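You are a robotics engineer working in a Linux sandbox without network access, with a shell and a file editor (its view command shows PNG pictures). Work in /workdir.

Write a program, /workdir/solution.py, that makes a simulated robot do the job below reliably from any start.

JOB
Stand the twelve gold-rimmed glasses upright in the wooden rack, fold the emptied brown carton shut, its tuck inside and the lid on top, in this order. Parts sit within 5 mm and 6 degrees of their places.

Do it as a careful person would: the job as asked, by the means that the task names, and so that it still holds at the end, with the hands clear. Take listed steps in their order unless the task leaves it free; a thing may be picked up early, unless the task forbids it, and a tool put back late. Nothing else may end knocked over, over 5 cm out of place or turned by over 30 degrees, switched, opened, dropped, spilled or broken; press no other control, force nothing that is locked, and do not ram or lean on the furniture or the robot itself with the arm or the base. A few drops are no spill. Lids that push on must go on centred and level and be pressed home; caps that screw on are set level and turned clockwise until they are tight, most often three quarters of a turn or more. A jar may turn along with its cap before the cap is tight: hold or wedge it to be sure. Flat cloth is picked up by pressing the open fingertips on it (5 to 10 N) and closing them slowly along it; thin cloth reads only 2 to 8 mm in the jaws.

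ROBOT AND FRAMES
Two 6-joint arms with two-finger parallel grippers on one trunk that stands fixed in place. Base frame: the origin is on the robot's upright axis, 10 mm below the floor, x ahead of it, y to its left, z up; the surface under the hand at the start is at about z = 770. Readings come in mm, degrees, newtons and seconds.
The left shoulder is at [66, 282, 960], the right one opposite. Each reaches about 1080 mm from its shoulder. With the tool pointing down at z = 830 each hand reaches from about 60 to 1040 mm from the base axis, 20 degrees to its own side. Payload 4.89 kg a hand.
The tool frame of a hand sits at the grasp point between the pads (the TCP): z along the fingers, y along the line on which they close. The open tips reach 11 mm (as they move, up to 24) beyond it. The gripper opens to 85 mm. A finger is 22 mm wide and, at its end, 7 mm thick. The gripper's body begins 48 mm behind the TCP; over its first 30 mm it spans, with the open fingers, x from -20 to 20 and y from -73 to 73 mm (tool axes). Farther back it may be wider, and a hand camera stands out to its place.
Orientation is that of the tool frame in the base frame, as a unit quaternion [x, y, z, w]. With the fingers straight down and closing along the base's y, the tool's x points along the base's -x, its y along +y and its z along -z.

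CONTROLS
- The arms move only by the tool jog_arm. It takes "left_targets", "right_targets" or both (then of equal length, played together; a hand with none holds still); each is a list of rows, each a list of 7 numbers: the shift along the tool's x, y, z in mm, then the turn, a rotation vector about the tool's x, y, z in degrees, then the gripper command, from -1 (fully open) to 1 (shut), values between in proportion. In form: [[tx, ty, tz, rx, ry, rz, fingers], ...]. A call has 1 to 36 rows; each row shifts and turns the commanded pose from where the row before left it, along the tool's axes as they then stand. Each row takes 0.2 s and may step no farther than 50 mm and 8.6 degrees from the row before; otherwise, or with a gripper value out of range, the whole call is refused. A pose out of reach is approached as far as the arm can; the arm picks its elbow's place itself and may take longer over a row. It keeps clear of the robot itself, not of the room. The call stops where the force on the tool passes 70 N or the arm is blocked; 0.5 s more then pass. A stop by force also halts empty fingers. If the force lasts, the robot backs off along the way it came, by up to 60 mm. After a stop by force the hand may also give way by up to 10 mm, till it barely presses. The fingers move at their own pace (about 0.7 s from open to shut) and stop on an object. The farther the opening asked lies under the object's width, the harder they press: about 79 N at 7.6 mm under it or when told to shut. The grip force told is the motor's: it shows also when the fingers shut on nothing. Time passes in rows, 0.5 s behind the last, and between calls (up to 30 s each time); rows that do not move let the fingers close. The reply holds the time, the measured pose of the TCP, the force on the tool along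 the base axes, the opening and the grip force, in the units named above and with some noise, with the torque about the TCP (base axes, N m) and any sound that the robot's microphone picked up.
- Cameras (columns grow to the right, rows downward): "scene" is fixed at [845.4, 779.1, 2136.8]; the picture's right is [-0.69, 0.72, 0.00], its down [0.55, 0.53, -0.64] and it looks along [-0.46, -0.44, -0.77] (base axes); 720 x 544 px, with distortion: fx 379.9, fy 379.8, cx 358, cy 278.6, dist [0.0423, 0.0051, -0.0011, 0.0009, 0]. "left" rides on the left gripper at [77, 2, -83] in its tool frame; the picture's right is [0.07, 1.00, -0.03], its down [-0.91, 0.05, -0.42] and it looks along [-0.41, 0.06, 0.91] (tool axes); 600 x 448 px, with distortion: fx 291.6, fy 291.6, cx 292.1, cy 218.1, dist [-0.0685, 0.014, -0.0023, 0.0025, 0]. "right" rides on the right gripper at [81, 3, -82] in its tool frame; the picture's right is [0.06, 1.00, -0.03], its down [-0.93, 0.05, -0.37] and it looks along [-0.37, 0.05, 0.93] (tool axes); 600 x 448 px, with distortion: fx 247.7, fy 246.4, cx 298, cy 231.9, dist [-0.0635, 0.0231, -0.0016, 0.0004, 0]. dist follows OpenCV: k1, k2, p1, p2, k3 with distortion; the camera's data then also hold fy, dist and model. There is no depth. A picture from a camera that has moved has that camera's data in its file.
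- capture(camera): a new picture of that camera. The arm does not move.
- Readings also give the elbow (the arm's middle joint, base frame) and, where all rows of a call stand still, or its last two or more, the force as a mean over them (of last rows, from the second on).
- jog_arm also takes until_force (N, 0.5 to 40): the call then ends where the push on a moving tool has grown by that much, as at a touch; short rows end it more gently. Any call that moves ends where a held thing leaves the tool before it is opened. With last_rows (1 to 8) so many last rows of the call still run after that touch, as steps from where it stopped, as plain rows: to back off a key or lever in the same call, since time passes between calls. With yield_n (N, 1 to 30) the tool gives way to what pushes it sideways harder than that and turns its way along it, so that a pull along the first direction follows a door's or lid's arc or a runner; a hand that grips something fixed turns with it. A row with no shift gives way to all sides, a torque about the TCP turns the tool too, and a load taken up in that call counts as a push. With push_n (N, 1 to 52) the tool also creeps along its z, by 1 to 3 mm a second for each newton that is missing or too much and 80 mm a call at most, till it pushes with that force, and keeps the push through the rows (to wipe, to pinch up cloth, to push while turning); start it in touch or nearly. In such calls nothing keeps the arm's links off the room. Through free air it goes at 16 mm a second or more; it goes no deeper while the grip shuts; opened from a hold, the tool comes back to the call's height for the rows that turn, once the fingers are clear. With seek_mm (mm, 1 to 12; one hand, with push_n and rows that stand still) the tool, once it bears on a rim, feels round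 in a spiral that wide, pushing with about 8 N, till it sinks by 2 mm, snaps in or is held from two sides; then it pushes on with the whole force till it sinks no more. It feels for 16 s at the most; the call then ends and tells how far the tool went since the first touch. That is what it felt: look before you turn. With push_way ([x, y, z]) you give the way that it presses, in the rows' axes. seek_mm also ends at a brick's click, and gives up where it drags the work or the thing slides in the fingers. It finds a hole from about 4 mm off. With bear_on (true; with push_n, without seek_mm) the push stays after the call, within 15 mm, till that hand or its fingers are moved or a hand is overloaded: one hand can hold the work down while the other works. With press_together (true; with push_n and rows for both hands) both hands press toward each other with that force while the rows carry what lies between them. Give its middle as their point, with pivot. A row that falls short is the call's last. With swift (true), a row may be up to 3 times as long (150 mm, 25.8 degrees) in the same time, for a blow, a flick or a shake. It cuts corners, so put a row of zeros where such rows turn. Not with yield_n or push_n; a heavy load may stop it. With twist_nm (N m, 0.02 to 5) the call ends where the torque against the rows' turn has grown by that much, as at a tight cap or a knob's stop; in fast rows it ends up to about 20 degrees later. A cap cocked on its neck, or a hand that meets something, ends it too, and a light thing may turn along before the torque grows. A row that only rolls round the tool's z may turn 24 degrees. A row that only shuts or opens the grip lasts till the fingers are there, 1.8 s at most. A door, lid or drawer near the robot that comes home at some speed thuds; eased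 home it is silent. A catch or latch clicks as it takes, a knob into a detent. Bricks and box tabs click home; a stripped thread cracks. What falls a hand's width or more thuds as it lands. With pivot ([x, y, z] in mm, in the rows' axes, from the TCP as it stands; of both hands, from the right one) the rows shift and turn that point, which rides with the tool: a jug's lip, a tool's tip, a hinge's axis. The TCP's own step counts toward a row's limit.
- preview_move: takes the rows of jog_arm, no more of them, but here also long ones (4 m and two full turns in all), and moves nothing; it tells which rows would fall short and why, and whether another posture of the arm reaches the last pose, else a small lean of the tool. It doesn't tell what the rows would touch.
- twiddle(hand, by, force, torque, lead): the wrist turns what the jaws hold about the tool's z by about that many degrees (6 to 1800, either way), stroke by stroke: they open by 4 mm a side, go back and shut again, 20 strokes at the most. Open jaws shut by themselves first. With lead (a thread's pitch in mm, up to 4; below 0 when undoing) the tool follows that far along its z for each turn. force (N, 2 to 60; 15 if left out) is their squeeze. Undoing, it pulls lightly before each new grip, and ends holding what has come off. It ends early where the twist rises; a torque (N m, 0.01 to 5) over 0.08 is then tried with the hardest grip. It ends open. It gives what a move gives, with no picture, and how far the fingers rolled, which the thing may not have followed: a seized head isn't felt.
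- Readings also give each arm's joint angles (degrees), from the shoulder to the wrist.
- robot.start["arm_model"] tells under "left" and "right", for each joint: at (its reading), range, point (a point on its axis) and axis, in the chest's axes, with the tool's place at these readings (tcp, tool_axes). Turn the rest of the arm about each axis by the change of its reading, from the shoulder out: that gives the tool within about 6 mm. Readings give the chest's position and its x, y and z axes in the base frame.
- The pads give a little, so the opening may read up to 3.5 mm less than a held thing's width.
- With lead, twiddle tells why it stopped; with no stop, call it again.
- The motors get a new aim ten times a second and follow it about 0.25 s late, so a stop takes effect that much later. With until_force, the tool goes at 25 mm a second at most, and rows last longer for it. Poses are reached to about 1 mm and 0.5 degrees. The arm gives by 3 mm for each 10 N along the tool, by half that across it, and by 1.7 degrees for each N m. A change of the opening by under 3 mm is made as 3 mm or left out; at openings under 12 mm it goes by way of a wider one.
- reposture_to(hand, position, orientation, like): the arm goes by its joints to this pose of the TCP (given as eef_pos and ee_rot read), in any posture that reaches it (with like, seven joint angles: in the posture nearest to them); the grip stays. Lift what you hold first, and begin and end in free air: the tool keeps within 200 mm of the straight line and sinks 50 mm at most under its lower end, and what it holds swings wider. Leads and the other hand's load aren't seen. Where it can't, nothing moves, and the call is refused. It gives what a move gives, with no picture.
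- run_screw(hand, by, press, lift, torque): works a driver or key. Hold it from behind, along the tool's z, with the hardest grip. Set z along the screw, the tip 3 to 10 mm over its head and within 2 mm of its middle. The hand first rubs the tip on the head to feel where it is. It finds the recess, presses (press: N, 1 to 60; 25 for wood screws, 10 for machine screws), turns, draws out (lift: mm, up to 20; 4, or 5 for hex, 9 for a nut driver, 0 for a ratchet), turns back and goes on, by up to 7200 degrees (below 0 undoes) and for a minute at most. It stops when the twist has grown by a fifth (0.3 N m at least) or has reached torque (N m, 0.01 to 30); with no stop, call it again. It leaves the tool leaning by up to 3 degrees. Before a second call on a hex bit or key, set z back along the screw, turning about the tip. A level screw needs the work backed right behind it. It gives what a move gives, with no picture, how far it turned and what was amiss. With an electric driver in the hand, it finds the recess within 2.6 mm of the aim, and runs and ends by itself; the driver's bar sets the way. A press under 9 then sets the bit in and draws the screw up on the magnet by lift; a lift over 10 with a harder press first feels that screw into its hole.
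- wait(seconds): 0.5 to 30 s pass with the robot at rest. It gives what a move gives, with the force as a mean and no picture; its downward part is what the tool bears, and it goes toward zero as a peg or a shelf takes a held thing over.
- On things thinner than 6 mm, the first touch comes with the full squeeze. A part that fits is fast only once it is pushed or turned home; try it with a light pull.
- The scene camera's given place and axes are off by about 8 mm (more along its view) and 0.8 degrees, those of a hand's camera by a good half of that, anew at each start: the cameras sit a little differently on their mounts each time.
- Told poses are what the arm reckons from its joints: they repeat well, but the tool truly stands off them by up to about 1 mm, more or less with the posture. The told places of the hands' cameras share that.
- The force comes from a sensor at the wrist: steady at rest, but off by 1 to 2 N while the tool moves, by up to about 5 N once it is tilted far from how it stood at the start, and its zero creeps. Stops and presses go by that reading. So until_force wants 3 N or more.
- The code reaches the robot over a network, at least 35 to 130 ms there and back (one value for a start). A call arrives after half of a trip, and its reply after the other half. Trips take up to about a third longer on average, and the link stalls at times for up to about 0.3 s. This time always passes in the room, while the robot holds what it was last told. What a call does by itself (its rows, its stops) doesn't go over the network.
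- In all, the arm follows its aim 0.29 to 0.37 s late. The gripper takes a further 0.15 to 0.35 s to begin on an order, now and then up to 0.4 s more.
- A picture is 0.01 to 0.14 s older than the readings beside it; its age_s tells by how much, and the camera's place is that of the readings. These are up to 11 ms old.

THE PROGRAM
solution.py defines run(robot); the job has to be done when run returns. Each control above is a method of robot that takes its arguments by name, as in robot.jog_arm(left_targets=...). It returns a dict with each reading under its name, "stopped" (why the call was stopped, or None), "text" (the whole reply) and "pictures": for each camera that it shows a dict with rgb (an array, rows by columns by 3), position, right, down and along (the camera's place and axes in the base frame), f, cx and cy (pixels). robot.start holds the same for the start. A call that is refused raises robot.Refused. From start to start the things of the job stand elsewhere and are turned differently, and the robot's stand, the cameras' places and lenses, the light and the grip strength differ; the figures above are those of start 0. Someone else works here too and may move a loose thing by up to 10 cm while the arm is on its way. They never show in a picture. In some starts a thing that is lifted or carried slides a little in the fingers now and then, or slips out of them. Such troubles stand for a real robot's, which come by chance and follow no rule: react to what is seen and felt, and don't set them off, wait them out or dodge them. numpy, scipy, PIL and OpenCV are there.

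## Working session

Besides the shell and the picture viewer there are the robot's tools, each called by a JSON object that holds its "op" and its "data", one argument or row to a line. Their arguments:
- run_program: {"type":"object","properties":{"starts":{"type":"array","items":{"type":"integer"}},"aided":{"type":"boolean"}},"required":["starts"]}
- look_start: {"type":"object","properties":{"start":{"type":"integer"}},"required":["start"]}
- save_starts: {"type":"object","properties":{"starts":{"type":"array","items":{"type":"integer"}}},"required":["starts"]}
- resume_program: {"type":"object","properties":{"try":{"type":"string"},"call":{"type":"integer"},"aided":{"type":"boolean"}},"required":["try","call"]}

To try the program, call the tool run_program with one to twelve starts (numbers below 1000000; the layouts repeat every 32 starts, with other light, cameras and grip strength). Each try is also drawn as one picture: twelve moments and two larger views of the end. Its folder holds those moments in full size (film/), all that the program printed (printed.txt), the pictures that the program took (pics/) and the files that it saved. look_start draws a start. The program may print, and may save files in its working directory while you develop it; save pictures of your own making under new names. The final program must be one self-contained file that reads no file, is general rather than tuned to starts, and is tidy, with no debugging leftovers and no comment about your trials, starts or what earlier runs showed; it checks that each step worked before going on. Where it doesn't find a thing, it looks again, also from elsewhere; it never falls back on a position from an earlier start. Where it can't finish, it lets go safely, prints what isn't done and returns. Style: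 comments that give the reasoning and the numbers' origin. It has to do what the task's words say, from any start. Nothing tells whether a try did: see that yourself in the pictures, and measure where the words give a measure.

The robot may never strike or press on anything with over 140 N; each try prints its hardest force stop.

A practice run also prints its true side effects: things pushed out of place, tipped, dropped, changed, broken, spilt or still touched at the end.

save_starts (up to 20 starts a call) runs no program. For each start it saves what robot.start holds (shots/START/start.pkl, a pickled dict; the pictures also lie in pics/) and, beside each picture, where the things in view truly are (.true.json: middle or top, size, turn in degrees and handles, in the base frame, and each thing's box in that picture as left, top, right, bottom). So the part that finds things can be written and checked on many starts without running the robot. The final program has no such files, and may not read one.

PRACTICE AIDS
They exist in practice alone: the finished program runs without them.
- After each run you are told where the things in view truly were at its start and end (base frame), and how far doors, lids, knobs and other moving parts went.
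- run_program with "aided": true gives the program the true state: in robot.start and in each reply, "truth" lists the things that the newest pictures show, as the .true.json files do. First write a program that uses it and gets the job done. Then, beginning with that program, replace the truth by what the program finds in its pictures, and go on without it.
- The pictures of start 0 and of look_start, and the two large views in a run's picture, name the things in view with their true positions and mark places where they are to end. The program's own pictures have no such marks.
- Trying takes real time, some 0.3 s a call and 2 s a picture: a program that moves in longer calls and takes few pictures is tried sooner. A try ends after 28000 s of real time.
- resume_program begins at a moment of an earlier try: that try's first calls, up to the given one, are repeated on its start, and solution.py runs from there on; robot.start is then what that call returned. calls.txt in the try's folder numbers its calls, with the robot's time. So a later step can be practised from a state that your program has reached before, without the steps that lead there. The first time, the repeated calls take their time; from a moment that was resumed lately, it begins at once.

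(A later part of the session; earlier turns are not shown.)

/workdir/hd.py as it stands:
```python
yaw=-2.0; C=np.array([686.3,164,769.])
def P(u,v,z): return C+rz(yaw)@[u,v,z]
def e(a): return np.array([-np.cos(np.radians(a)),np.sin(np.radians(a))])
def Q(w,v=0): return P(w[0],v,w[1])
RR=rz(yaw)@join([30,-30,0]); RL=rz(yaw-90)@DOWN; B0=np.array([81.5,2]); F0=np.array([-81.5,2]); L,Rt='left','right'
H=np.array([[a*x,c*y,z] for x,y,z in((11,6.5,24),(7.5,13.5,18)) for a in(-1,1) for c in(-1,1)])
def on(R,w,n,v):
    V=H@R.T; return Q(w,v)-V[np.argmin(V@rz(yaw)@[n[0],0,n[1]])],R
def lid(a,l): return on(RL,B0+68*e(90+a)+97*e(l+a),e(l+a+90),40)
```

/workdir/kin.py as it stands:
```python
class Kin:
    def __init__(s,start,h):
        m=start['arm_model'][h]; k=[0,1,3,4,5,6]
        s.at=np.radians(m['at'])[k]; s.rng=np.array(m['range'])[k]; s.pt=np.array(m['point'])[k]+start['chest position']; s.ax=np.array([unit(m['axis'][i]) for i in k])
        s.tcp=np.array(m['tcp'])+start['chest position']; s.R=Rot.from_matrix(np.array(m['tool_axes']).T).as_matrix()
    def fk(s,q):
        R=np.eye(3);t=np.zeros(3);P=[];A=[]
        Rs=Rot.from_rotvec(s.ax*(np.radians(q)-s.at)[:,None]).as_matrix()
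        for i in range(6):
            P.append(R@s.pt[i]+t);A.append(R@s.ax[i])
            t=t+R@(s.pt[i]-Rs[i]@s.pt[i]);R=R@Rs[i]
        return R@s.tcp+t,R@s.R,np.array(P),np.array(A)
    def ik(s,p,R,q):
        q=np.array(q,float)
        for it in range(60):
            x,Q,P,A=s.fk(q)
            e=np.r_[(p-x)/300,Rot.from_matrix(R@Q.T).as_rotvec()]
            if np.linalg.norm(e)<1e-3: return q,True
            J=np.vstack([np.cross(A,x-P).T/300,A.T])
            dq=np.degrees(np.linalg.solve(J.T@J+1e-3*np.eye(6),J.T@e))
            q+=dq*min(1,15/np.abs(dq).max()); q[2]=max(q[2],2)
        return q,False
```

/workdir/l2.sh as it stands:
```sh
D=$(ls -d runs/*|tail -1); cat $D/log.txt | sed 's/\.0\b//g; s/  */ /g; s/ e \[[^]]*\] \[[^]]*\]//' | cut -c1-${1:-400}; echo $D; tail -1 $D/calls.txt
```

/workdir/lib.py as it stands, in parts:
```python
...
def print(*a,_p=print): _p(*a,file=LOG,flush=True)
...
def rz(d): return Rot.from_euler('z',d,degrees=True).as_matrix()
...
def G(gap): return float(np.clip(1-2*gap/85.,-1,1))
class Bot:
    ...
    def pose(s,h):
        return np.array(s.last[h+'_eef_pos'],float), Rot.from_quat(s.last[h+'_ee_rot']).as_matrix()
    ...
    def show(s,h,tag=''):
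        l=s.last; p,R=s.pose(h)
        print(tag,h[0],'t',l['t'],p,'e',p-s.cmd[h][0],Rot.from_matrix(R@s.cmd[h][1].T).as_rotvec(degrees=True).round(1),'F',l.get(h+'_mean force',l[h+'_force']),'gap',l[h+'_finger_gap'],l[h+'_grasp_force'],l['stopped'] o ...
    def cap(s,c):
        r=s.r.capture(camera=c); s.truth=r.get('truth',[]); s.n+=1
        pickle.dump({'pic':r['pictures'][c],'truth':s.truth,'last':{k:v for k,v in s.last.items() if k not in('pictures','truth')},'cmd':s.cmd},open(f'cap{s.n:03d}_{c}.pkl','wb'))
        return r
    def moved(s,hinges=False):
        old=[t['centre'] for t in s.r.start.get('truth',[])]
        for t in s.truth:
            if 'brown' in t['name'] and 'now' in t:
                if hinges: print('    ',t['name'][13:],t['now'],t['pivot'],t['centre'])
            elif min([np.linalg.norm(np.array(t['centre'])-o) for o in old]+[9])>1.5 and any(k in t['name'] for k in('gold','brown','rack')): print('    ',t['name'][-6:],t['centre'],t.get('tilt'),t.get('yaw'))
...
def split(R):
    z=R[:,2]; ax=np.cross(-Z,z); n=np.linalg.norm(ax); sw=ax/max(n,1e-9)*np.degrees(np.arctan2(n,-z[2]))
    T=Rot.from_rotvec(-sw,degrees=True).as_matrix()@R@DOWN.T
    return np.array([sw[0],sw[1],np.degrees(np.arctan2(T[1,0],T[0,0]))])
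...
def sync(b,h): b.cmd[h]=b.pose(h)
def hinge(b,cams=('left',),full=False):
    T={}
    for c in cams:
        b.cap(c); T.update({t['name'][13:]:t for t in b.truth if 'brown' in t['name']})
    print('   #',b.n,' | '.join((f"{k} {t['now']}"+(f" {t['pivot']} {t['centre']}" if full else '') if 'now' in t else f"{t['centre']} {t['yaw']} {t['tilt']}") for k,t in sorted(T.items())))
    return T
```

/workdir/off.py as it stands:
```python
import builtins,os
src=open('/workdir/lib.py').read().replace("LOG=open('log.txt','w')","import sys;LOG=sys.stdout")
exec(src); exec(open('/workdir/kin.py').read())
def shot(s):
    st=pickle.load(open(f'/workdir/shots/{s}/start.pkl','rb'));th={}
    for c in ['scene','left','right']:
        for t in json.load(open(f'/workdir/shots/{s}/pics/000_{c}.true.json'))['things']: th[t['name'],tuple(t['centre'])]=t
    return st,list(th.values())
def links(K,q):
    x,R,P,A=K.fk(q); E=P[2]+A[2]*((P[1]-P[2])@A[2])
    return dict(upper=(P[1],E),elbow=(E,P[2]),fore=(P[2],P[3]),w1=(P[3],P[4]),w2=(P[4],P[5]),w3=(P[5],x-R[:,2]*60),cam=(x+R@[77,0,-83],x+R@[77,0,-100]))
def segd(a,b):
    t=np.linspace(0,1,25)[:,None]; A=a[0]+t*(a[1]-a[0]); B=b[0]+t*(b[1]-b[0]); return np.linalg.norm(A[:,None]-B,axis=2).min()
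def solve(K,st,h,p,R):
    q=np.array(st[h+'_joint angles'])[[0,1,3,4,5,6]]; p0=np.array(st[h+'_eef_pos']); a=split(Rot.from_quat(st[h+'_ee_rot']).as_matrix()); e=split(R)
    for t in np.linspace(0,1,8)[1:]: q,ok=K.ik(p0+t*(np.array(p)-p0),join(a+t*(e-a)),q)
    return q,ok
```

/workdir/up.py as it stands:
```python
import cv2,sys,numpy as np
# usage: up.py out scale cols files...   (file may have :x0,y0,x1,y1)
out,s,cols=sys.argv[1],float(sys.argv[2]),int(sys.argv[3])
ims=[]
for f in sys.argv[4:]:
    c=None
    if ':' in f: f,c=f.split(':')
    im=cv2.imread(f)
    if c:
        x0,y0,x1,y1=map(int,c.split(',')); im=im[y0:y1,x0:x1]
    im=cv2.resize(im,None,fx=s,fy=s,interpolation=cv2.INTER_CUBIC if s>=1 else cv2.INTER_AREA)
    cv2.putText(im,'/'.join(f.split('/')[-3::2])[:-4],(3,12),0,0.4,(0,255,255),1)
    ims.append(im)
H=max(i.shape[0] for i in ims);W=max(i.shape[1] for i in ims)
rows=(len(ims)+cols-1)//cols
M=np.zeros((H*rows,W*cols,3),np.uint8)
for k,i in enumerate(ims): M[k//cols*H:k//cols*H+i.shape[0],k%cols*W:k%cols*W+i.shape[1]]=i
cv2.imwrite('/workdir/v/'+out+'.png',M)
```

View /workdir/v/lay0.png

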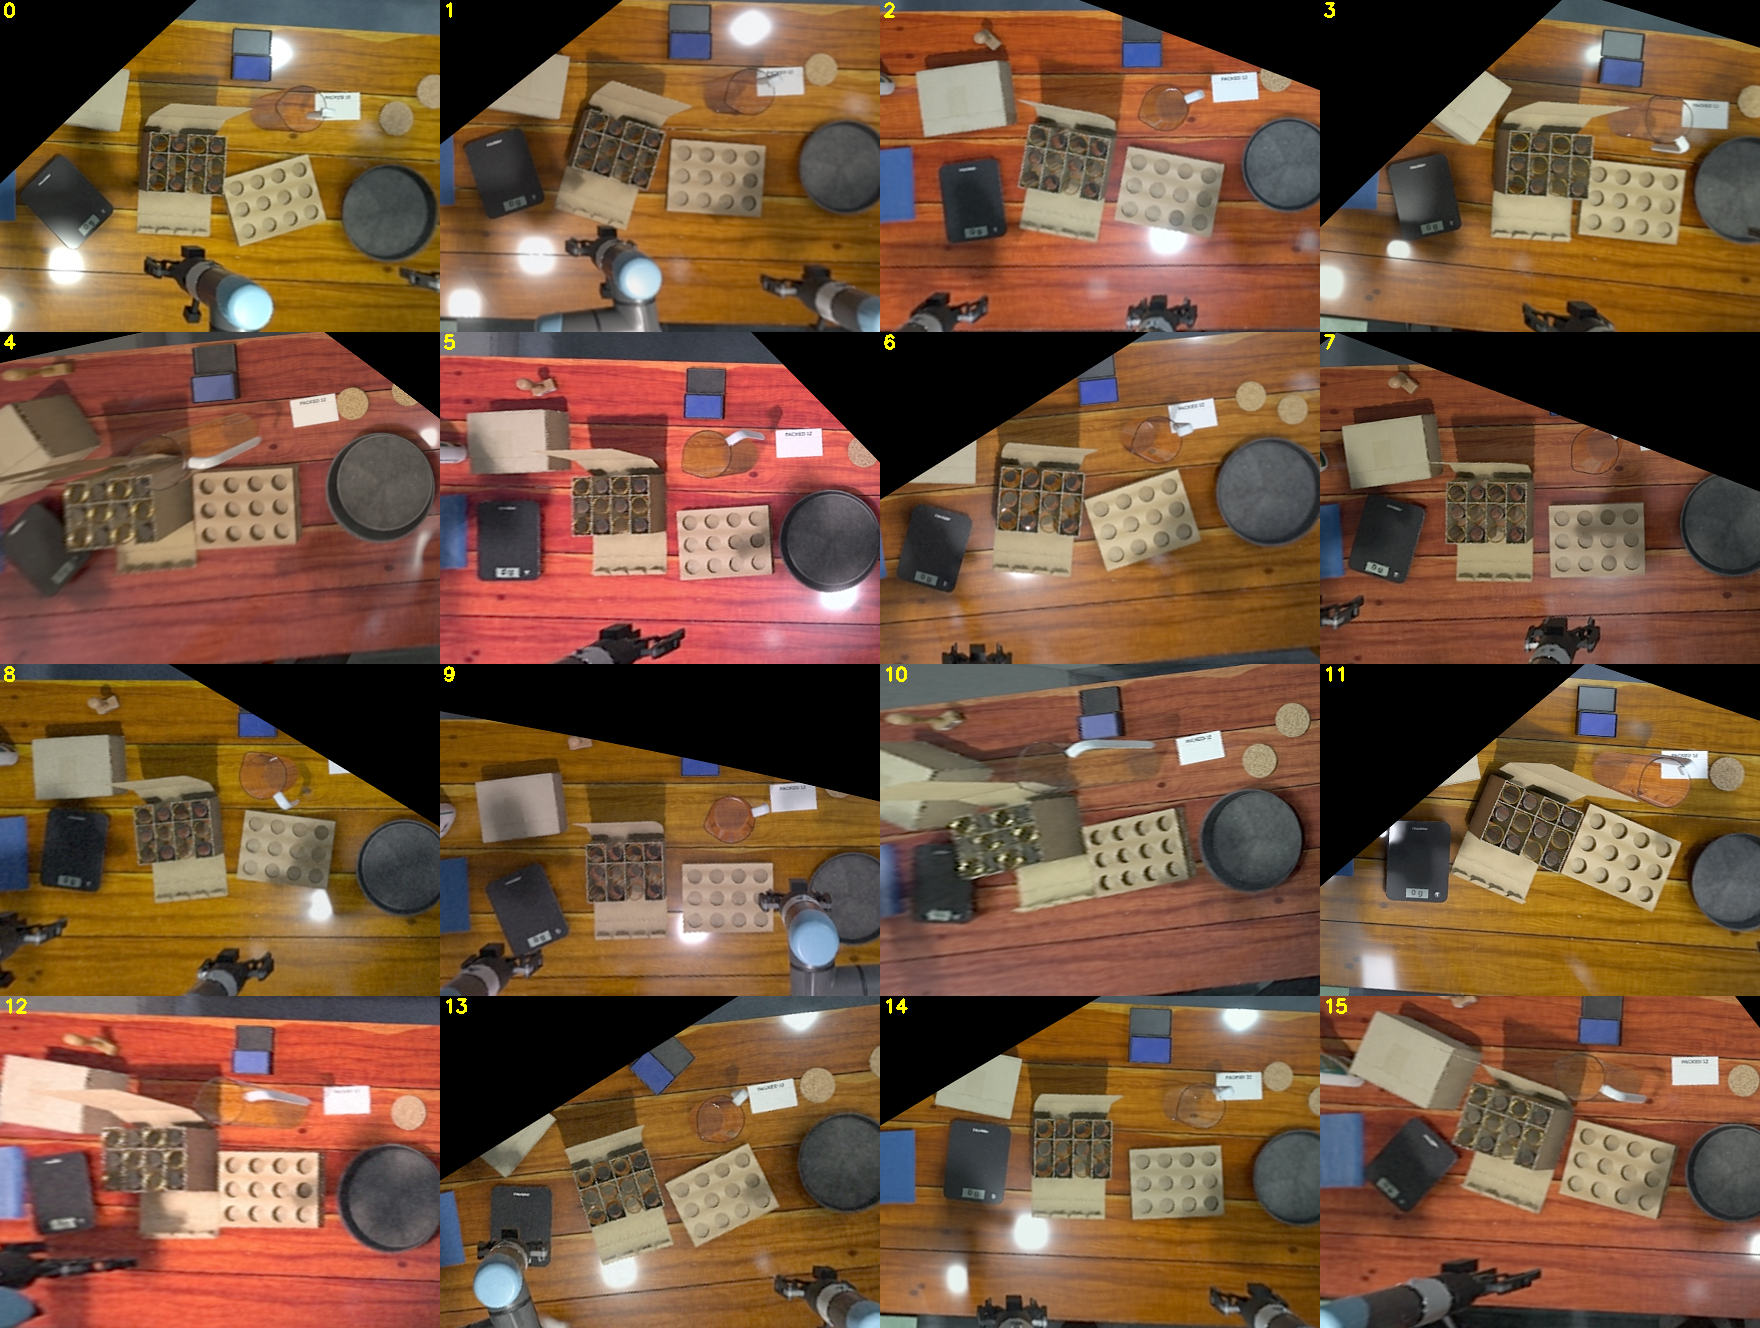

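View /workdir/v/lay1.png

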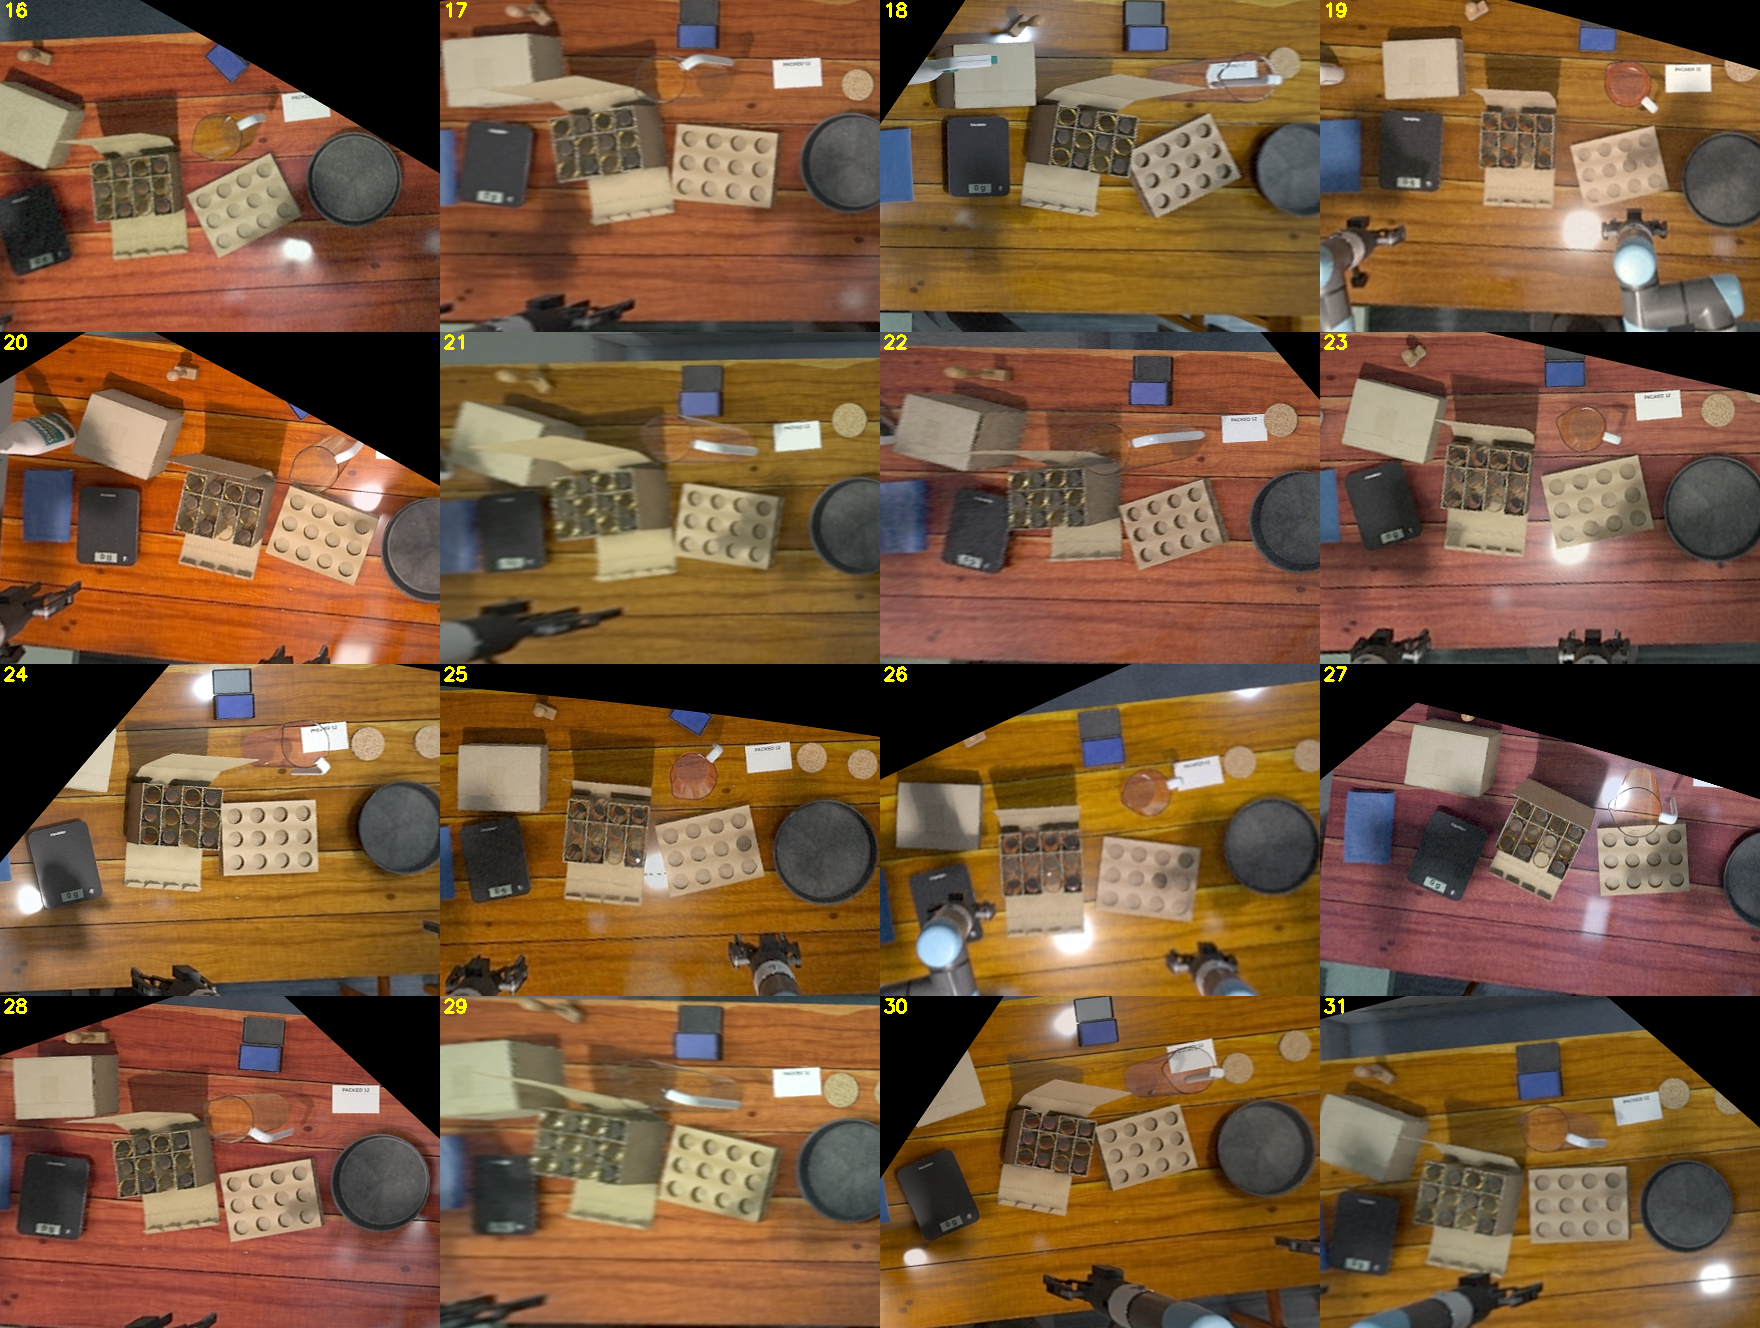

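View /workdir/runs/055_start0/film.png

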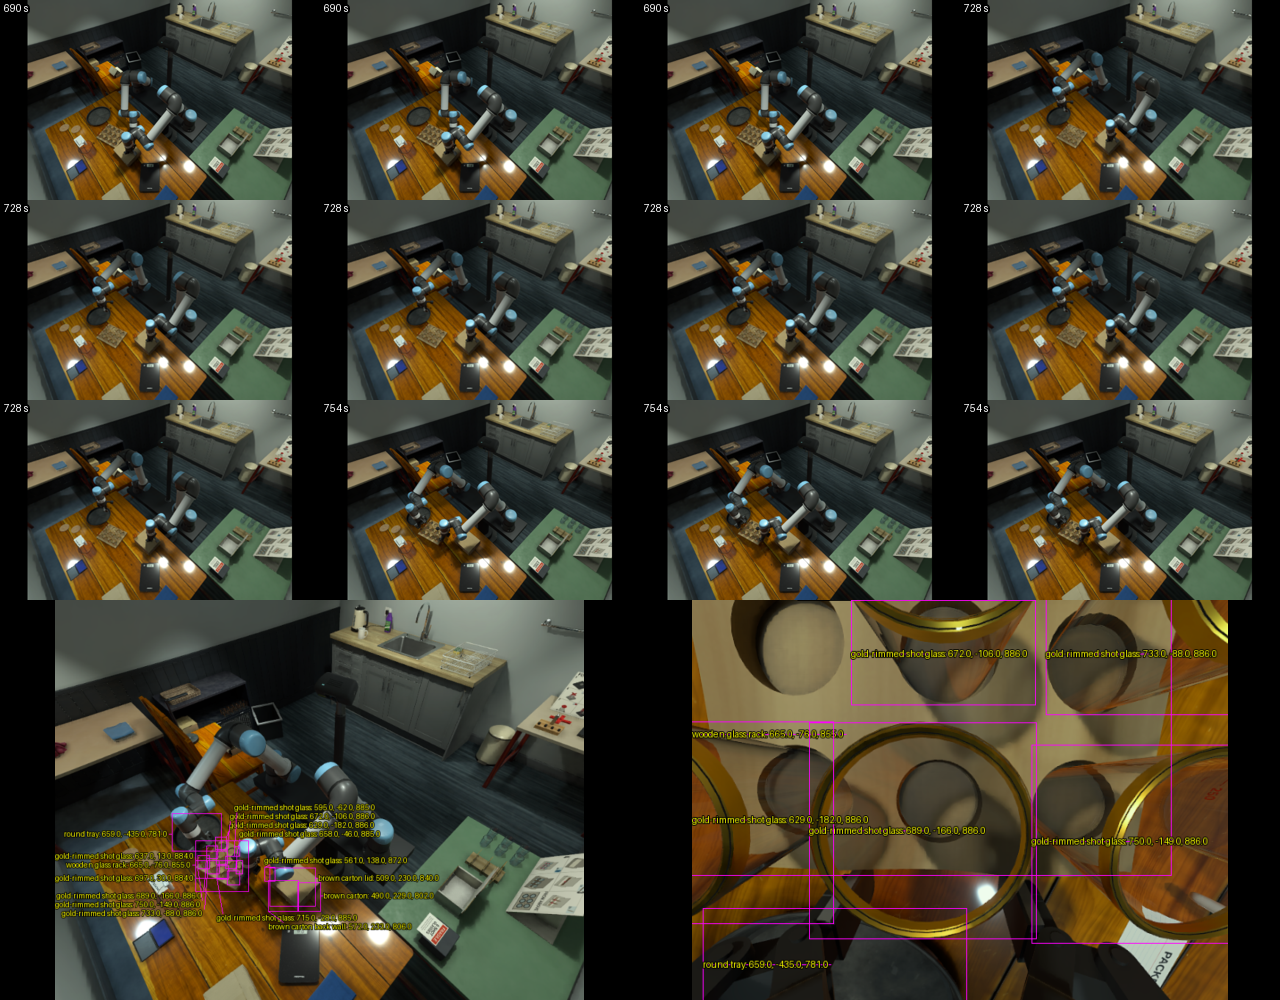

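```bash
cd /workdir && cat > e37.py <<'E'
yaw=3.3; C=np.array([491.7,214.1,769.])
def run(robot):
    b=Bot(robot); b.g={L:G(70),Rt:G(70)}; z0=769; K=np.array([665,-76,855.])
    def two(d,a,n,**kw):
        nonlocal K
        rows={h:[] for h in (L,Rt)}; d=np.array(d,float)
        for h in rows:
            R=b.pose(h)[1]
            for i in range(n): rows[h].append([float(x) for x in (*((rz(a*i/n)@R).T@d/n),*(R.T@Z*a/n),b.g[h])])
        pv=[float(x) for x in b.pose(Rt)[1].T@(K-b.pose(Rt)[0])]
        b.last=robot.jog_arm(left_targets=rows[L],right_targets=rows[Rt],pivot=pv,push_n=30,press_together=True,**kw); K=K+d
        for h in (L,Rt): b.show(h); print(split(b.pose(h)[1]))
        b.cap(Rt); print(K,[(t['centre'],t['yaw'],t['tilt']) for t in b.truth if 'rack' in t['name']])
    two([0,0,70],0,8)
    T=P(-18,-38,0); two([*(T-K)[:2],0],yaw-27-16,30)
    two([0,0,-65],0,10)
    two([0,0,-18],0,10)
    for h in (L,Rt): sync(b,h)
    n=rz(yaw-27)@[0,1,0]
    b.last=robot.jog_arm(**{h+'_targets':[[*(b.cmd[h][1].T@(s*n*2)),0,0,0,b.g[h]]]*7+[[*(b.cmd[h][1].T@(Z*20)),0,0,0,b.g[h]]]*6 for h,s in ((L,1),(Rt,-1))})
    for h in (L,Rt): b.show(h); sync(b,h)
    hinge(b,(L,Rt,'scene'),True); b.moved()
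E
cat lib.py hd.py e37.py > solution.py
cat > t7.py <<'E'
exec(open('off.py').read())
for s in range(32):
    st,tr=shot(s); T={t['name']:t for t in tr}
    c=T['brown carton']; r=T['wooden glass rack']; sc=c['size'][0]/207
    cy=c['yaw']+91.3; C=np.array(c['centre'])+rz(cy)@[.8,-15,0]; K=np.array(r['centre'])
    cells=np.array([C+rz(cy)@[52.8*sc*(i-1),51.3*sc*(j-1.5),0] for i in range(3) for j in range(4)])[:,:2]
    pk=np.array([K+rz(r['yaw']+90)@[62.5*sc*(i-1),62.5*sc*(j-1.5),0] for i in range(3) for j in range(4)])[:,:2]
    dl=np.linalg.norm(pk-[60,420],axis=1); dr=np.linalg.norm(pk-[60,-420],axis=1); o=np.argsort(dl)
    print(s,'sc %.2f'%sc,C[:2].round(),round((cy+90)%180-90),K[:2],round(r['yaw']%180-90),'cellL',np.linalg.norm(cells-[60,420],axis=1).max().round(),'pkL',dl[o[5]].round(),'pkR',dr[o[6:]].max().round())
E
python t7.py
```

```text
0 sc 1.00 [796. 147.] -2 [ 694. -105.] 16 cellL 862.0 pkL 817.0 pkR 775.0
1 sc 1.01 [834. 217.] -16 [757. -52.] -4 cellL 858.0 pkL 842.0 pkR 893.0
2 sc 1.07 [825. 159.] -10 [ 736. -100.] -11 cellL 880.0 pkL 846.0 pkR 862.0
3 sc 1.09 [779.  69.] -3 [ 670. -179.] -6 cellL 888.0 pkL 853.0 pkR 732.0
4 sc 1.06 [793. 274.] 6 [763.  11.] 4 cellL 828.0 pkL 821.0 pkR 899.0
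5 sc 0.98 [787. 142.] 2 [ 678. -113.] 3 cellL 857.0 pkL 804.0 pkR 758.0
6 sc 1.07 [771. 255.] -3 [711. -20.] 18 cellL 804.0 pkL 774.0 pkR 837.0
7 sc 1.03 [741. 200.] 1 [655. -73.] 2 cellL 795.0 pkL 765.0 pkR 761.0
8 sc 0.99 [806. 175.] 7 [747. -97.] -7 cellL 866.0 pkL 860.0 pkR 862.0
9 sc 0.98 [675. 140.] 2 [ 593. -119.] 1 cellL 758.0 pkL 742.0 pkR 681.0
10 sc 1.03 [798. 273.] 13 [742.   2.] 12 cellL 837.0 pkL 788.0 pkR 874.0
11 sc 1.06 [824. 131.] -22 [ 727. -133.] -23 cellL 878.0 pkL 858.0 pkR 844.0
12 sc 1.08 [788. 211.] 1 [707. -47.] -1 cellL 839.0 pkL 805.0 pkR 822.0
13 sc 1.00 [712. 221.] 19 [685. -52.] 26 cellL 770.0 pkL 786.0 pkR 790.0
14 sc 1.00 [832. 144.] 0 [ 736. -139.] 3 cellL 897.0 pkL 867.0 pkR 801.0
15 sc 1.08 [840. 118.] -17 [ 732. -131.] -14 cellL 903.0 pkL 860.0 pkR 847.0
16 sc 1.00 [763. 268.] 7 [705.   3.] 27 cellL 796.0 pkL 767.0 pkR 837.0
17 sc 1.04 [849. 129.] 10 [ 782. -139.] -6 cellL 930.0 pkL 917.0 pkR 879.0
18 sc 1.01 [856. 155.] -8 [ 783. -129.] 25 cellL 908.0 pkL 909.0 pkR 852.0
19 sc 0.94 [850. 102.] -2 [ 770. -158.] 13 cellL 925.0 pkL 905.0 pkR 819.0
20 sc 1.04 [768.  58.] -13 [ 673. -185.] -22 cellL 871.0 pkL 849.0 pkR 771.0
21 sc 1.04 [769. 181.] 8 [706. -91.] -8 cellL 834.0 pkL 825.0 pkR 835.0
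22 sc 0.97 [802. 152.] 4 [ 715. -100.] 18 cellL 867.0 pkL 831.0 pkR 793.0
23 sc 1.08 [833. 196.] -5 [766. -87.] 13 cellL 880.0 pkL 853.0 pkR 854.0
24 sc 1.03 [824. 208.] -3 [759. -54.] 2 cellL 866.0 pkL 848.0 pkR 861.0
25 sc 1.06 [797. 224.] -5 [735. -43.] 12 cellL 835.0 pkL 801.0 pkR 846.0
26 sc 1.05 [726. 241.] 4 [672. -36.] -7 cellL 771.0 pkL 764.0 pkR 837.0
27 sc 0.98 [779.  67.] -24 [ 696. -190.] 4 cellL 859.0 pkL 865.0 pkR 744.0
28 sc 0.96 [798. 138.] 9 [ 687. -115.] 10 cellL 872.0 pkL 812.0 pkR 763.0
29 sc 1.07 [827. 168.] -8 [756. -96.] -14 cellL 881.0 pkL 854.0 pkR 884.0
30 sc 0.95 [849. 246.] -10 [838. -19.] 15 cellL 864.0 pkL 880.0 pkR 940.0
31 sc 1.05 [699. 240.] -10 [679. -31.] 2 cellL 732.0 pkL 766.0 pkR 805.0
```

{"op": "resume_program", "data": {
  "try": "055_start0",
  "call": 401,
  "aided": true
}}

```text
start 0: the program ran to its end; ended at 773 s after 12 calls; force stops 0; side effects: none; picture: runs/056_start0/film.png
truly, at the start (base frame, mm): wooden glass rack middle [694.0, -105.0, 778.0], turned -74.0 degrees; gold-rimmed shot glass middle [853.0, 236.0, 803.0], turned -93.0 degrees; gold-rimmed shot glass middle [850.0, 185.0, 803.0], turned -93.0 degrees; gold-rimmed shot glass middle [848.0, 134.0, 803.0], turned -93.0 degrees; gold-rimmed shot glass middle [845.0, 82.0, 803.0], turned -93.0 degrees; gold-rimmed shot glass middle [800.0, 239.0, 803.0], turned -93.0 degrees; gold-rimmed shot glass middle [798.0, 188.0, 803.0], turned -93.0 degrees; gold-rimmed shot glass middle [795.0, 136.0, 803.0], turned -93.0 degrees; gold-rimmed shot glass middle [792.0, 85.0, 803.0], turned -93.0 degrees; gold-rimmed shot glass middle [748.0, 242.0, 803.0], turned -93.0 degrees; gold-rimmed shot glass middle [745.0, 190.0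, 803.0], turned -93.0 degrees; gold-rimmed shot glass middle [742.0, 139.0, 803.0], turned -93.0 degrees; gold-rimmed shot glass middle [739.0, 88.0, 803.0], turned -93.0 degrees; brown carton middle [796.0, 162.0, 802.0], turned -93.0 degrees; kitchen scale tare button middle [664.0, 374.0, 789.0], slid to -0.0 (shut 0.0, open 2.0); brown carton slotted tuck middle [604.0, 172.0, 782.0], turned to 40.0 degrees (shut 0.0, open 80.0)
truly, at the end (base frame, mm): wooden glass rack middle [454.0, 188.0, 778.0], turned -103.0 degrees; gold-rimmed shot glass middle [610.0, -15.0, 790.0], turned -46.0 degrees; gold-rimmed shot glass middle [623.0, -106.0, 790.0], turned -81.0 degrees; gold-rimmed shot glass middle [614.0, 360.0, 799.0], turned -61.0 degrees; gold-rimmed shot glass middle [680.0, -86.0, 806.0], turned 149.0 degrees; gold-rimmed shot glass middle [606.0, -63.0, 790.0], turned 86.0 degrees; gold-rimmed shot glass middle [637.0, 38.0, 790.0], turned 71.0 degrees; gold-rimmed shot glass middle [630.0, -266.0, 790.0], turned 68.0 degrees; gold-rimmed shot glass middle [636.0, 148.0, 790.0], turned 77.0 degrees; gold-rimmed shot glass middle [687.0, 320.0, 790.0], turned 85.0 degrees; gold-rimmed shot glass middle [670.0, -41.0, 790.0], turned 79.0 degrees; gold-rimmed shot glass middle [578.0, 86.0, 790.0], turned -34.0 degrees; gold-rimmed shot glass middle [689.0, 3.0, 790.0], turned 104.0 degrees; brown carton middle [468.0, 465.0, 802.0], turned -99.0 degrees; brown carton lid middle [517.0, 457.0, 858.0], turned to 0.0 degrees (shut 0.0, open 100.0); brown carton back wall middle [561.0, 450.0, 803.0], turned to 22.4 degrees (shut 0.0, open 90.0)
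truly, parts that move: kitchen scale tare button slides from 0 (shut) to 2 (open) mm: -0 at the start, -0 to -0 on the way, -0 at the end; brown carton slotted tuck turns from 0 (shut) to 80 (open) degrees: 40 at the start, 40 to 40 on the way, 40 at the end; brown carton lid turns from 0 (shut) to 100 (open) degrees: -0 at the start, -0 to -0 on the way, 0 at the end; brown carton top flap turns from 0 (shut) to 100 (open) degrees: -0 at the start, -0 to -0 on the way, -0 at the end; brown carton back wall turns from 0 (shut) to 90 (open) degrees: 0 at the start, 0 to 22.4 on the way, 22.4 at the end
```

```bash
cd /workdir && sh l2.sh 300
```

```text
 l t 756.4 [625.3 60.2 935.6] F [-6, 28.3, -6.3] gap 70.3 0.5 
[ -9.91 -2.9 106.33]
 r t 756.4 [ 703.1 -211.5 937.3] F [7.1, -28.7, -5.1] gap 70.3 0.5 
[ 10.14 2.99 -73.92]
[665. -76. 925.] [([665, -76, 925], -74, 0)]
 l t 763.3 [522.7 307.5 931.5] F [8.9, 19.3, -3.7] gap 70.3 0.4 {'heard': 'thud, thud'}
[-10.09 3.22 65.15]
 r t 763.3 [416.8 48.4 945.4] F [-7.6, -20.7, -0.6] gap 70.3 0.7 {'heard': 'thud, thud'}
[ 10.19 -3.27 -112.52]
[475.92 175.13 925. ] [([448, 185, 870], -112, 71)]
 l t 766.3 [521. 307.1 870.7] F [5.8, 27.6, 6.1] gap 71.1 6.9 
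[-9.72 3.76 64.73]
 r t 766.3 [415.6 51. 882.5] F [-13.1, -28.9, 4.9] gap 72.6 4.6 
[ 12.53 -3.67 -111.24]
[475.92 175.13 860. ] [([462, 184, 850], -103, 50)]
 l t 769.2 [523.4 306.6 857.1] F [9, 25.9, 16.8] gap 71.1 5.4 
[-9.06 3.35 64.83]
 r t 769.2 [415.5 50.4 863.1] F [-12.9, -28.1, 4.8] gap 71.8 4.4 
[ 12.46 -3.59 -111.4 ]
[475.92 175.13 842. ] [([471, 182, 841], -101, 39)]
 l t 772.8 [525.4 315.1 966.9] F [0.6, 0.5, -1] gap 70.3 0.1 
 r t 772.8 [414. 46.9 983.2] F [0.4, -2, 0] gap 70.3 0 
 # 7 [468, 465, 802] -99 0 | back wall 22.4 [548, 452, 771] [561, 450, 803] | lid 0 [574, 448, 834] [517, 457, 858]
 s rack [454, 188, 778] 0 -103
 glass [610, -15, 790] 86 -46
 glass [623, -106, 790] 86 -81
 glass [613, 361, 799] 59 -61
 glass [680, -86, 806] 126 149
 glass [606, -63, 790] 87 86
 glass [637, 38, 790] 86 71
 glass [630, -266, 790] 86 68
 glass [636, 148, 790] 86 77
 glass [687, 320, 790] 87 85
 glass [670, -41, 790] 86 79
 glass [578, 86, 790] 86 -34
 glass [689, 3, 790] 87 104
 carton [468, 465, 802] 0 -99
runs/056_start0
413 773.2 s capture
```

View /workdir/runs/056_start0/film.png

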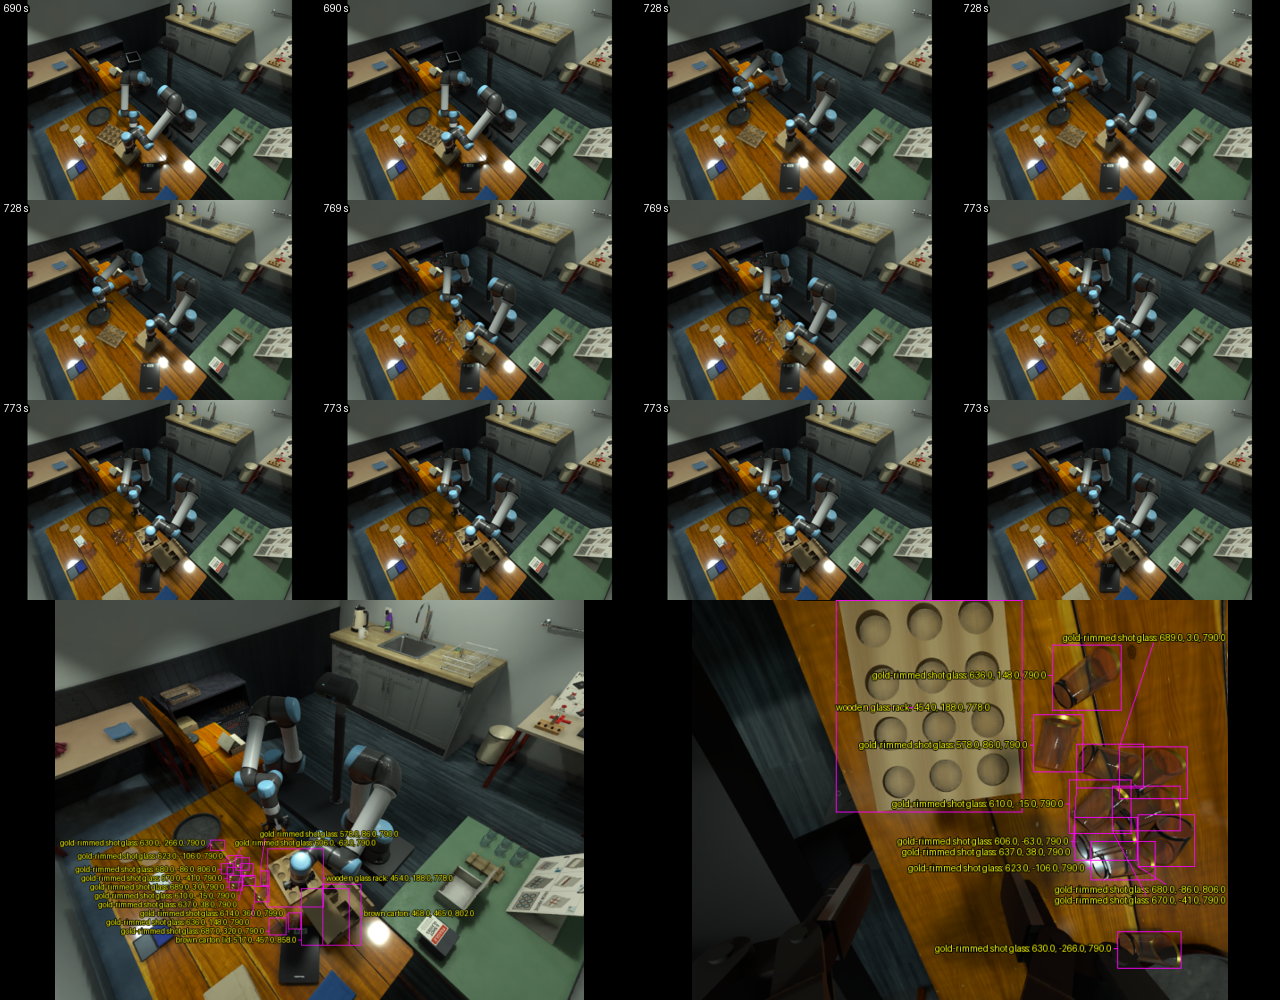

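```bash
cd /workdir && grep -n "wait(" e*.py | cut -c1-260; for d in runs/0{2,3,4,5}*; do echo "$d $(tail -1 $d/calls.txt) :: $(grep '#' $d/log.txt | tail -1 | sed 's/ \[[^]]*\]//g' | cut -c1-150)"; done
```

```text
e11.py:10:    robot.wait(seconds=5); hinge(b,(Rt,))
e16.py:15:    robot.wait(seconds=20); hinge(b,(L,Rt),True)
e17.py:18:    robot.wait(seconds=30); hinge(b,(L,))
e19.py:7:    def rel(tag): b.go(L,arc); robot.wait(seconds=3); print(tag); hinge(b,(L,))
e19.py:8:    b.go(L,arc[30:]); robot.wait(seconds=3); hinge(b,(L,))
e19.py:11:    for k in range(4): robot.wait(seconds=30)
e21.py:16:    p=b.cmd[L][0]; b.go(L,[(p+25*Z,RL)],step=2);  b.go(L,[(p+120*Z,RL)],step=8); robot.wait(seconds=5); hinge(b,(L,Rt),True)
e22.py:16:        to(40,l); robot.wait(seconds=3); h=H(); to(40,70); robot.wait(seconds=2); print('##',l,h,H())
e22.py:19:        to(a,0); robot.wait(seconds=3); h=H(); to(42,0); to(42,20); robot.wait(seconds=2); print('##',a,h,H()); to(42,0)
e23.py:12:    p=b.cmd[L][0]; b.go(L,[(p+25*Z,RL)],step=2);  b.go(L,[(p+120*Z,RL)],step=8); robot.wait(seconds=5); hinge(b,(L,Rt),True)
e24.py:10:    b.go(L,[tk(-230)]); b.go(L,[tk(-204)],step=3); hinge(b,(L,)); b.go(L,[tk(-230)],step=3); robot.wait(seconds=2); hinge(b,(L,))
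e24.py:16:        b.go(L,[pin(40,l1)+(G(40),),pin(40,l1,180)],step=10); robot.wait(seconds=3); hinge(b,(L,))
e25.py:20:    b.go(L,[pin(30,11)+(G(14),),pin(30,11,180)],step=10); robot.wait(seconds=3); hinge(b,(L,))
e25.py:22:    b.go(L,[lid(50,l) for l in np.linspace(50,0,12)]+[lid(a,0) for a in np.linspace(50,0,16)]); robot.wait(seconds=3); hinge(b,(L,))
e25.py:23:    b.go(L,[lid(a,0) for a in np.linspace(0,50,22)]); robot.wait(seconds=3); hinge(b,(L,))
e25.py:25:    for k in range(30): robot.wait(seconds=30)
e25.py:27:    b.go(L,[lid(a,0) for a in np.linspace(0,50,22)]); robot.wait(seconds=3); hinge(b,(L,))
e26.py:7:    b.go(L,[pin(1,35)+(G(14),),pin(1,35,180)],step=10); robot.wait(seconds=3); hinge(b,(L,))
e26.py:9:    b.go(L,[lid(50,l) for l in np.linspace(50,0,12)]+[lid(a,0) for a in np.linspace(50,0,16)]); robot.wait(seconds=3); hinge(b,(L,))
e26.py:10:    b.go(L,[lid(a,0) for a in np.linspace(0,50,22)]); robot.wait(seconds=3); hinge(b,(L,))
e30.py:21:    hinge(b,(L,Rt)); robot.wait(seconds=10)
e31.py:13:    b.go(L,[pin(a,0) for a in np.linspace(80,60,5)]); b.go(L,[pin(60,0)+(G(14),),pin(60,0,180)],step=10); robot.wait(seconds=3); hinge(b,(L,))
e32.py:34:    p=b.cmd[Rt][0]; b.go(Rt,[(p+30*Z,RR),(p+[-100,-50,60],RR)],step=10); robot.wait(seconds=3)
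e32.py:35:    sync(b,L); p=b.cmd[L][0]; b.go(L,[(p+25*Z,RL)],step=2);  b.go(L,[(p+120*Z,RL)],step=8); robot.wait(seconds=3); hinge(b,(L,Rt),True)
e33.py:19:    p=b.cmd[Rt][0]; b.go(Rt,[(p+30*Z,RR),(p+[-100,-50,60],RR)],step=10); robot.wait(seconds=3)
e33.py:20:    sync(b,L); p=b.cmd[L][0]; b.go(L,[(p+35*Z,RL)],step=2);  b.go(L,[(p+120*Z,RL)],step=8); robot.wait(seconds=3); hinge(b,(L,Rt),True)
runs/020_start0 297 551.8 s capture ::    # 17 -91.0 0 | front wall 90.0 | slotted tuck 5.4
runs/021_start0 298 563.2 s capture ::    # 17 -91.0 0 | front wall 90.0 | slotted tuck 10.7
runs/022_start0 309 574.5 s capture ::    # 22 -91.0 0 | back wall 46.3 | lid 66.5
runs/023_start0 273 544.1 s jog_arm :: 
runs/024_start0 314 583.7 s capture ::    # 21 -91.0 0 | slotted tuck 0.3 | top flap 0.6
runs/025_start0 319 591.0 s capture ::    # 2 -91.0 0 | front wall 90.0 | top flap 54.5
runs/026_start0 336 612.5 s capture ::    # 11 -92.0 0 | slotted tuck 0.3 | top flap -0.0
runs/027_start0 354 700.1 s capture ::    # 4 -92.0 0 | slotted tuck 0.3 | top flap -0.0
runs/028_start0 349 633.1 s jog_arm ::    # 6 -92.0 0 | slotted tuck 0.3 | top flap -0.0
runs/029_start0 338 618.6 s jog_arm :: 
runs/030_start0 366 670.8 s capture ::    # 7 -90.0 0 | slotted tuck 0.3 | top flap -0.0
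runs/031_start0 387 726.0 s capture ::    # 8 -88.0 0 | lid 0.0 | slotted tuck 0.4
runs/032_start9 55 128.9 s capture ::    # 18 -89.0 0 | back wall 38.5 | lid 8.1
runs/033_start9 85 169.5 s capture ::    # 15 -89.0 0 | back wall 46.6 | lid 15.7
runs/034_start9 122 418.2 s capture ::    # 6 -88.0 0 | slotted tuck 40.6
runs/035_start0 380 698.2 s capture ::    # 2 -88.0 0 | slotted tuck 0.3 | top flap 39.0
runs/036_start0 395 744.2 s capture ::    # 6 -87.0 0 | lid 0.0 | slotted tuck 0.4
runs/037_start13 105 230.8 s jog_arm :: ## 0 (-0.0, -0.0) (29.9, 0.0)
runs/037_start26 105 237.2 s jog_arm :: ## 0 (-0.0, -0.0) (5.6, -0.0)
runs/037_start31 105 226.6 s jog_arm :: ## 0 (-0.0, -0.0) (4.5, -0.0)
runs/038_start0 406 770.6 s capture ::    # 4 -88.0 0 | lid 0.0 | slotted tuck 0.4
runs/039_start13 17 33.6 s capture ::    # 5 -73.0 0 | back wall 40.4 | lid 58.3
runs/040_start13 88 1089.8 s capture ::    # 9 -72.0 0 | back wall 90.0 | lid 90.4
runs/041_start13 52 156.7 s capture ::    # 4 -72.0 0 | back wall 90.0
runs/042_start0 5 10.8 s jog_arm :: 
runs/043_start0 405 725.8 s capture ::    # 7 -88.0 0 | lid -0.0 | top flap -0.0
runs/044_start0 394 724.0 s capture ::    # 6 -86.0 0 | slotted tuck 0.4 | top flap 5.4
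runs/045_start0 395 723.9 s capture ::    # 6 0.0 0 | lid -0.0 | top flap -0.0
runs/046_start0 426 775.9 s jog_arm ::    # 9 16.0 0 | lid 3.7 | top flap 8.1
runs/047_start9 23 37.3 s capture ::    # 6 -88.0 0 | back wall 79.9 | lid 106.1
runs/048_start0 302 596.1 s capture ::    # 16 -90.0 0 | slotted tuck 7.2 | top flap 53.8
runs/049_start0 316 614.6 s capture ::    # 15 -78.0 0 | front wall 90.0 | slotted tuck 30.9
runs/050_start0 312 619.9 s capture ::    # 3 -81.0 0 | front wall 90.0 | top flap 88.1
runs/051_start0 389 723.0 s capture ::    # 5 -88.0 0 | back wall -0.0 | lid -0.0
runs/052_start0 302 597.9 s capture ::    # 16 -91.0 0 | slotted tuck -9.9 | top flap 54.6
runs/053_start0 284 560.8 s capture ::    # 9 -92.0 0 | front wall 90.0 | top flap 87.2
runs/054_start0 316 611.0 s capture ::    # 21 -96.0 0 | lid 15.4 | slotted tuck 72.0
runs/055_start0 401 754.0 s capture ::    # 2 -88.0 0 | lid -0.0 | top flap -0.0
runs/056_start0 413 773.2 s capture ::    # 7 -99.0 0 | back wall 22.4 | lid 0.0
```

```bash
cd /workdir && ls runs/056_start0/pics && python up.py a 1.5 2 $(ls runs/056_start0/pics/*left.png|tail -1) $(ls runs/056_start0/pics/*scene.png|tail -1):200,250,520,544
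```

```text
462_right.json
462_right.png
464_right.json
464_right.png
466_right.json
466_right.png
468_right.json
468_right.png
471_right.json
471_right.png
473_left.json
473_left.png
474_right.json
474_right.png
475_scene.json
475_scene.png
```

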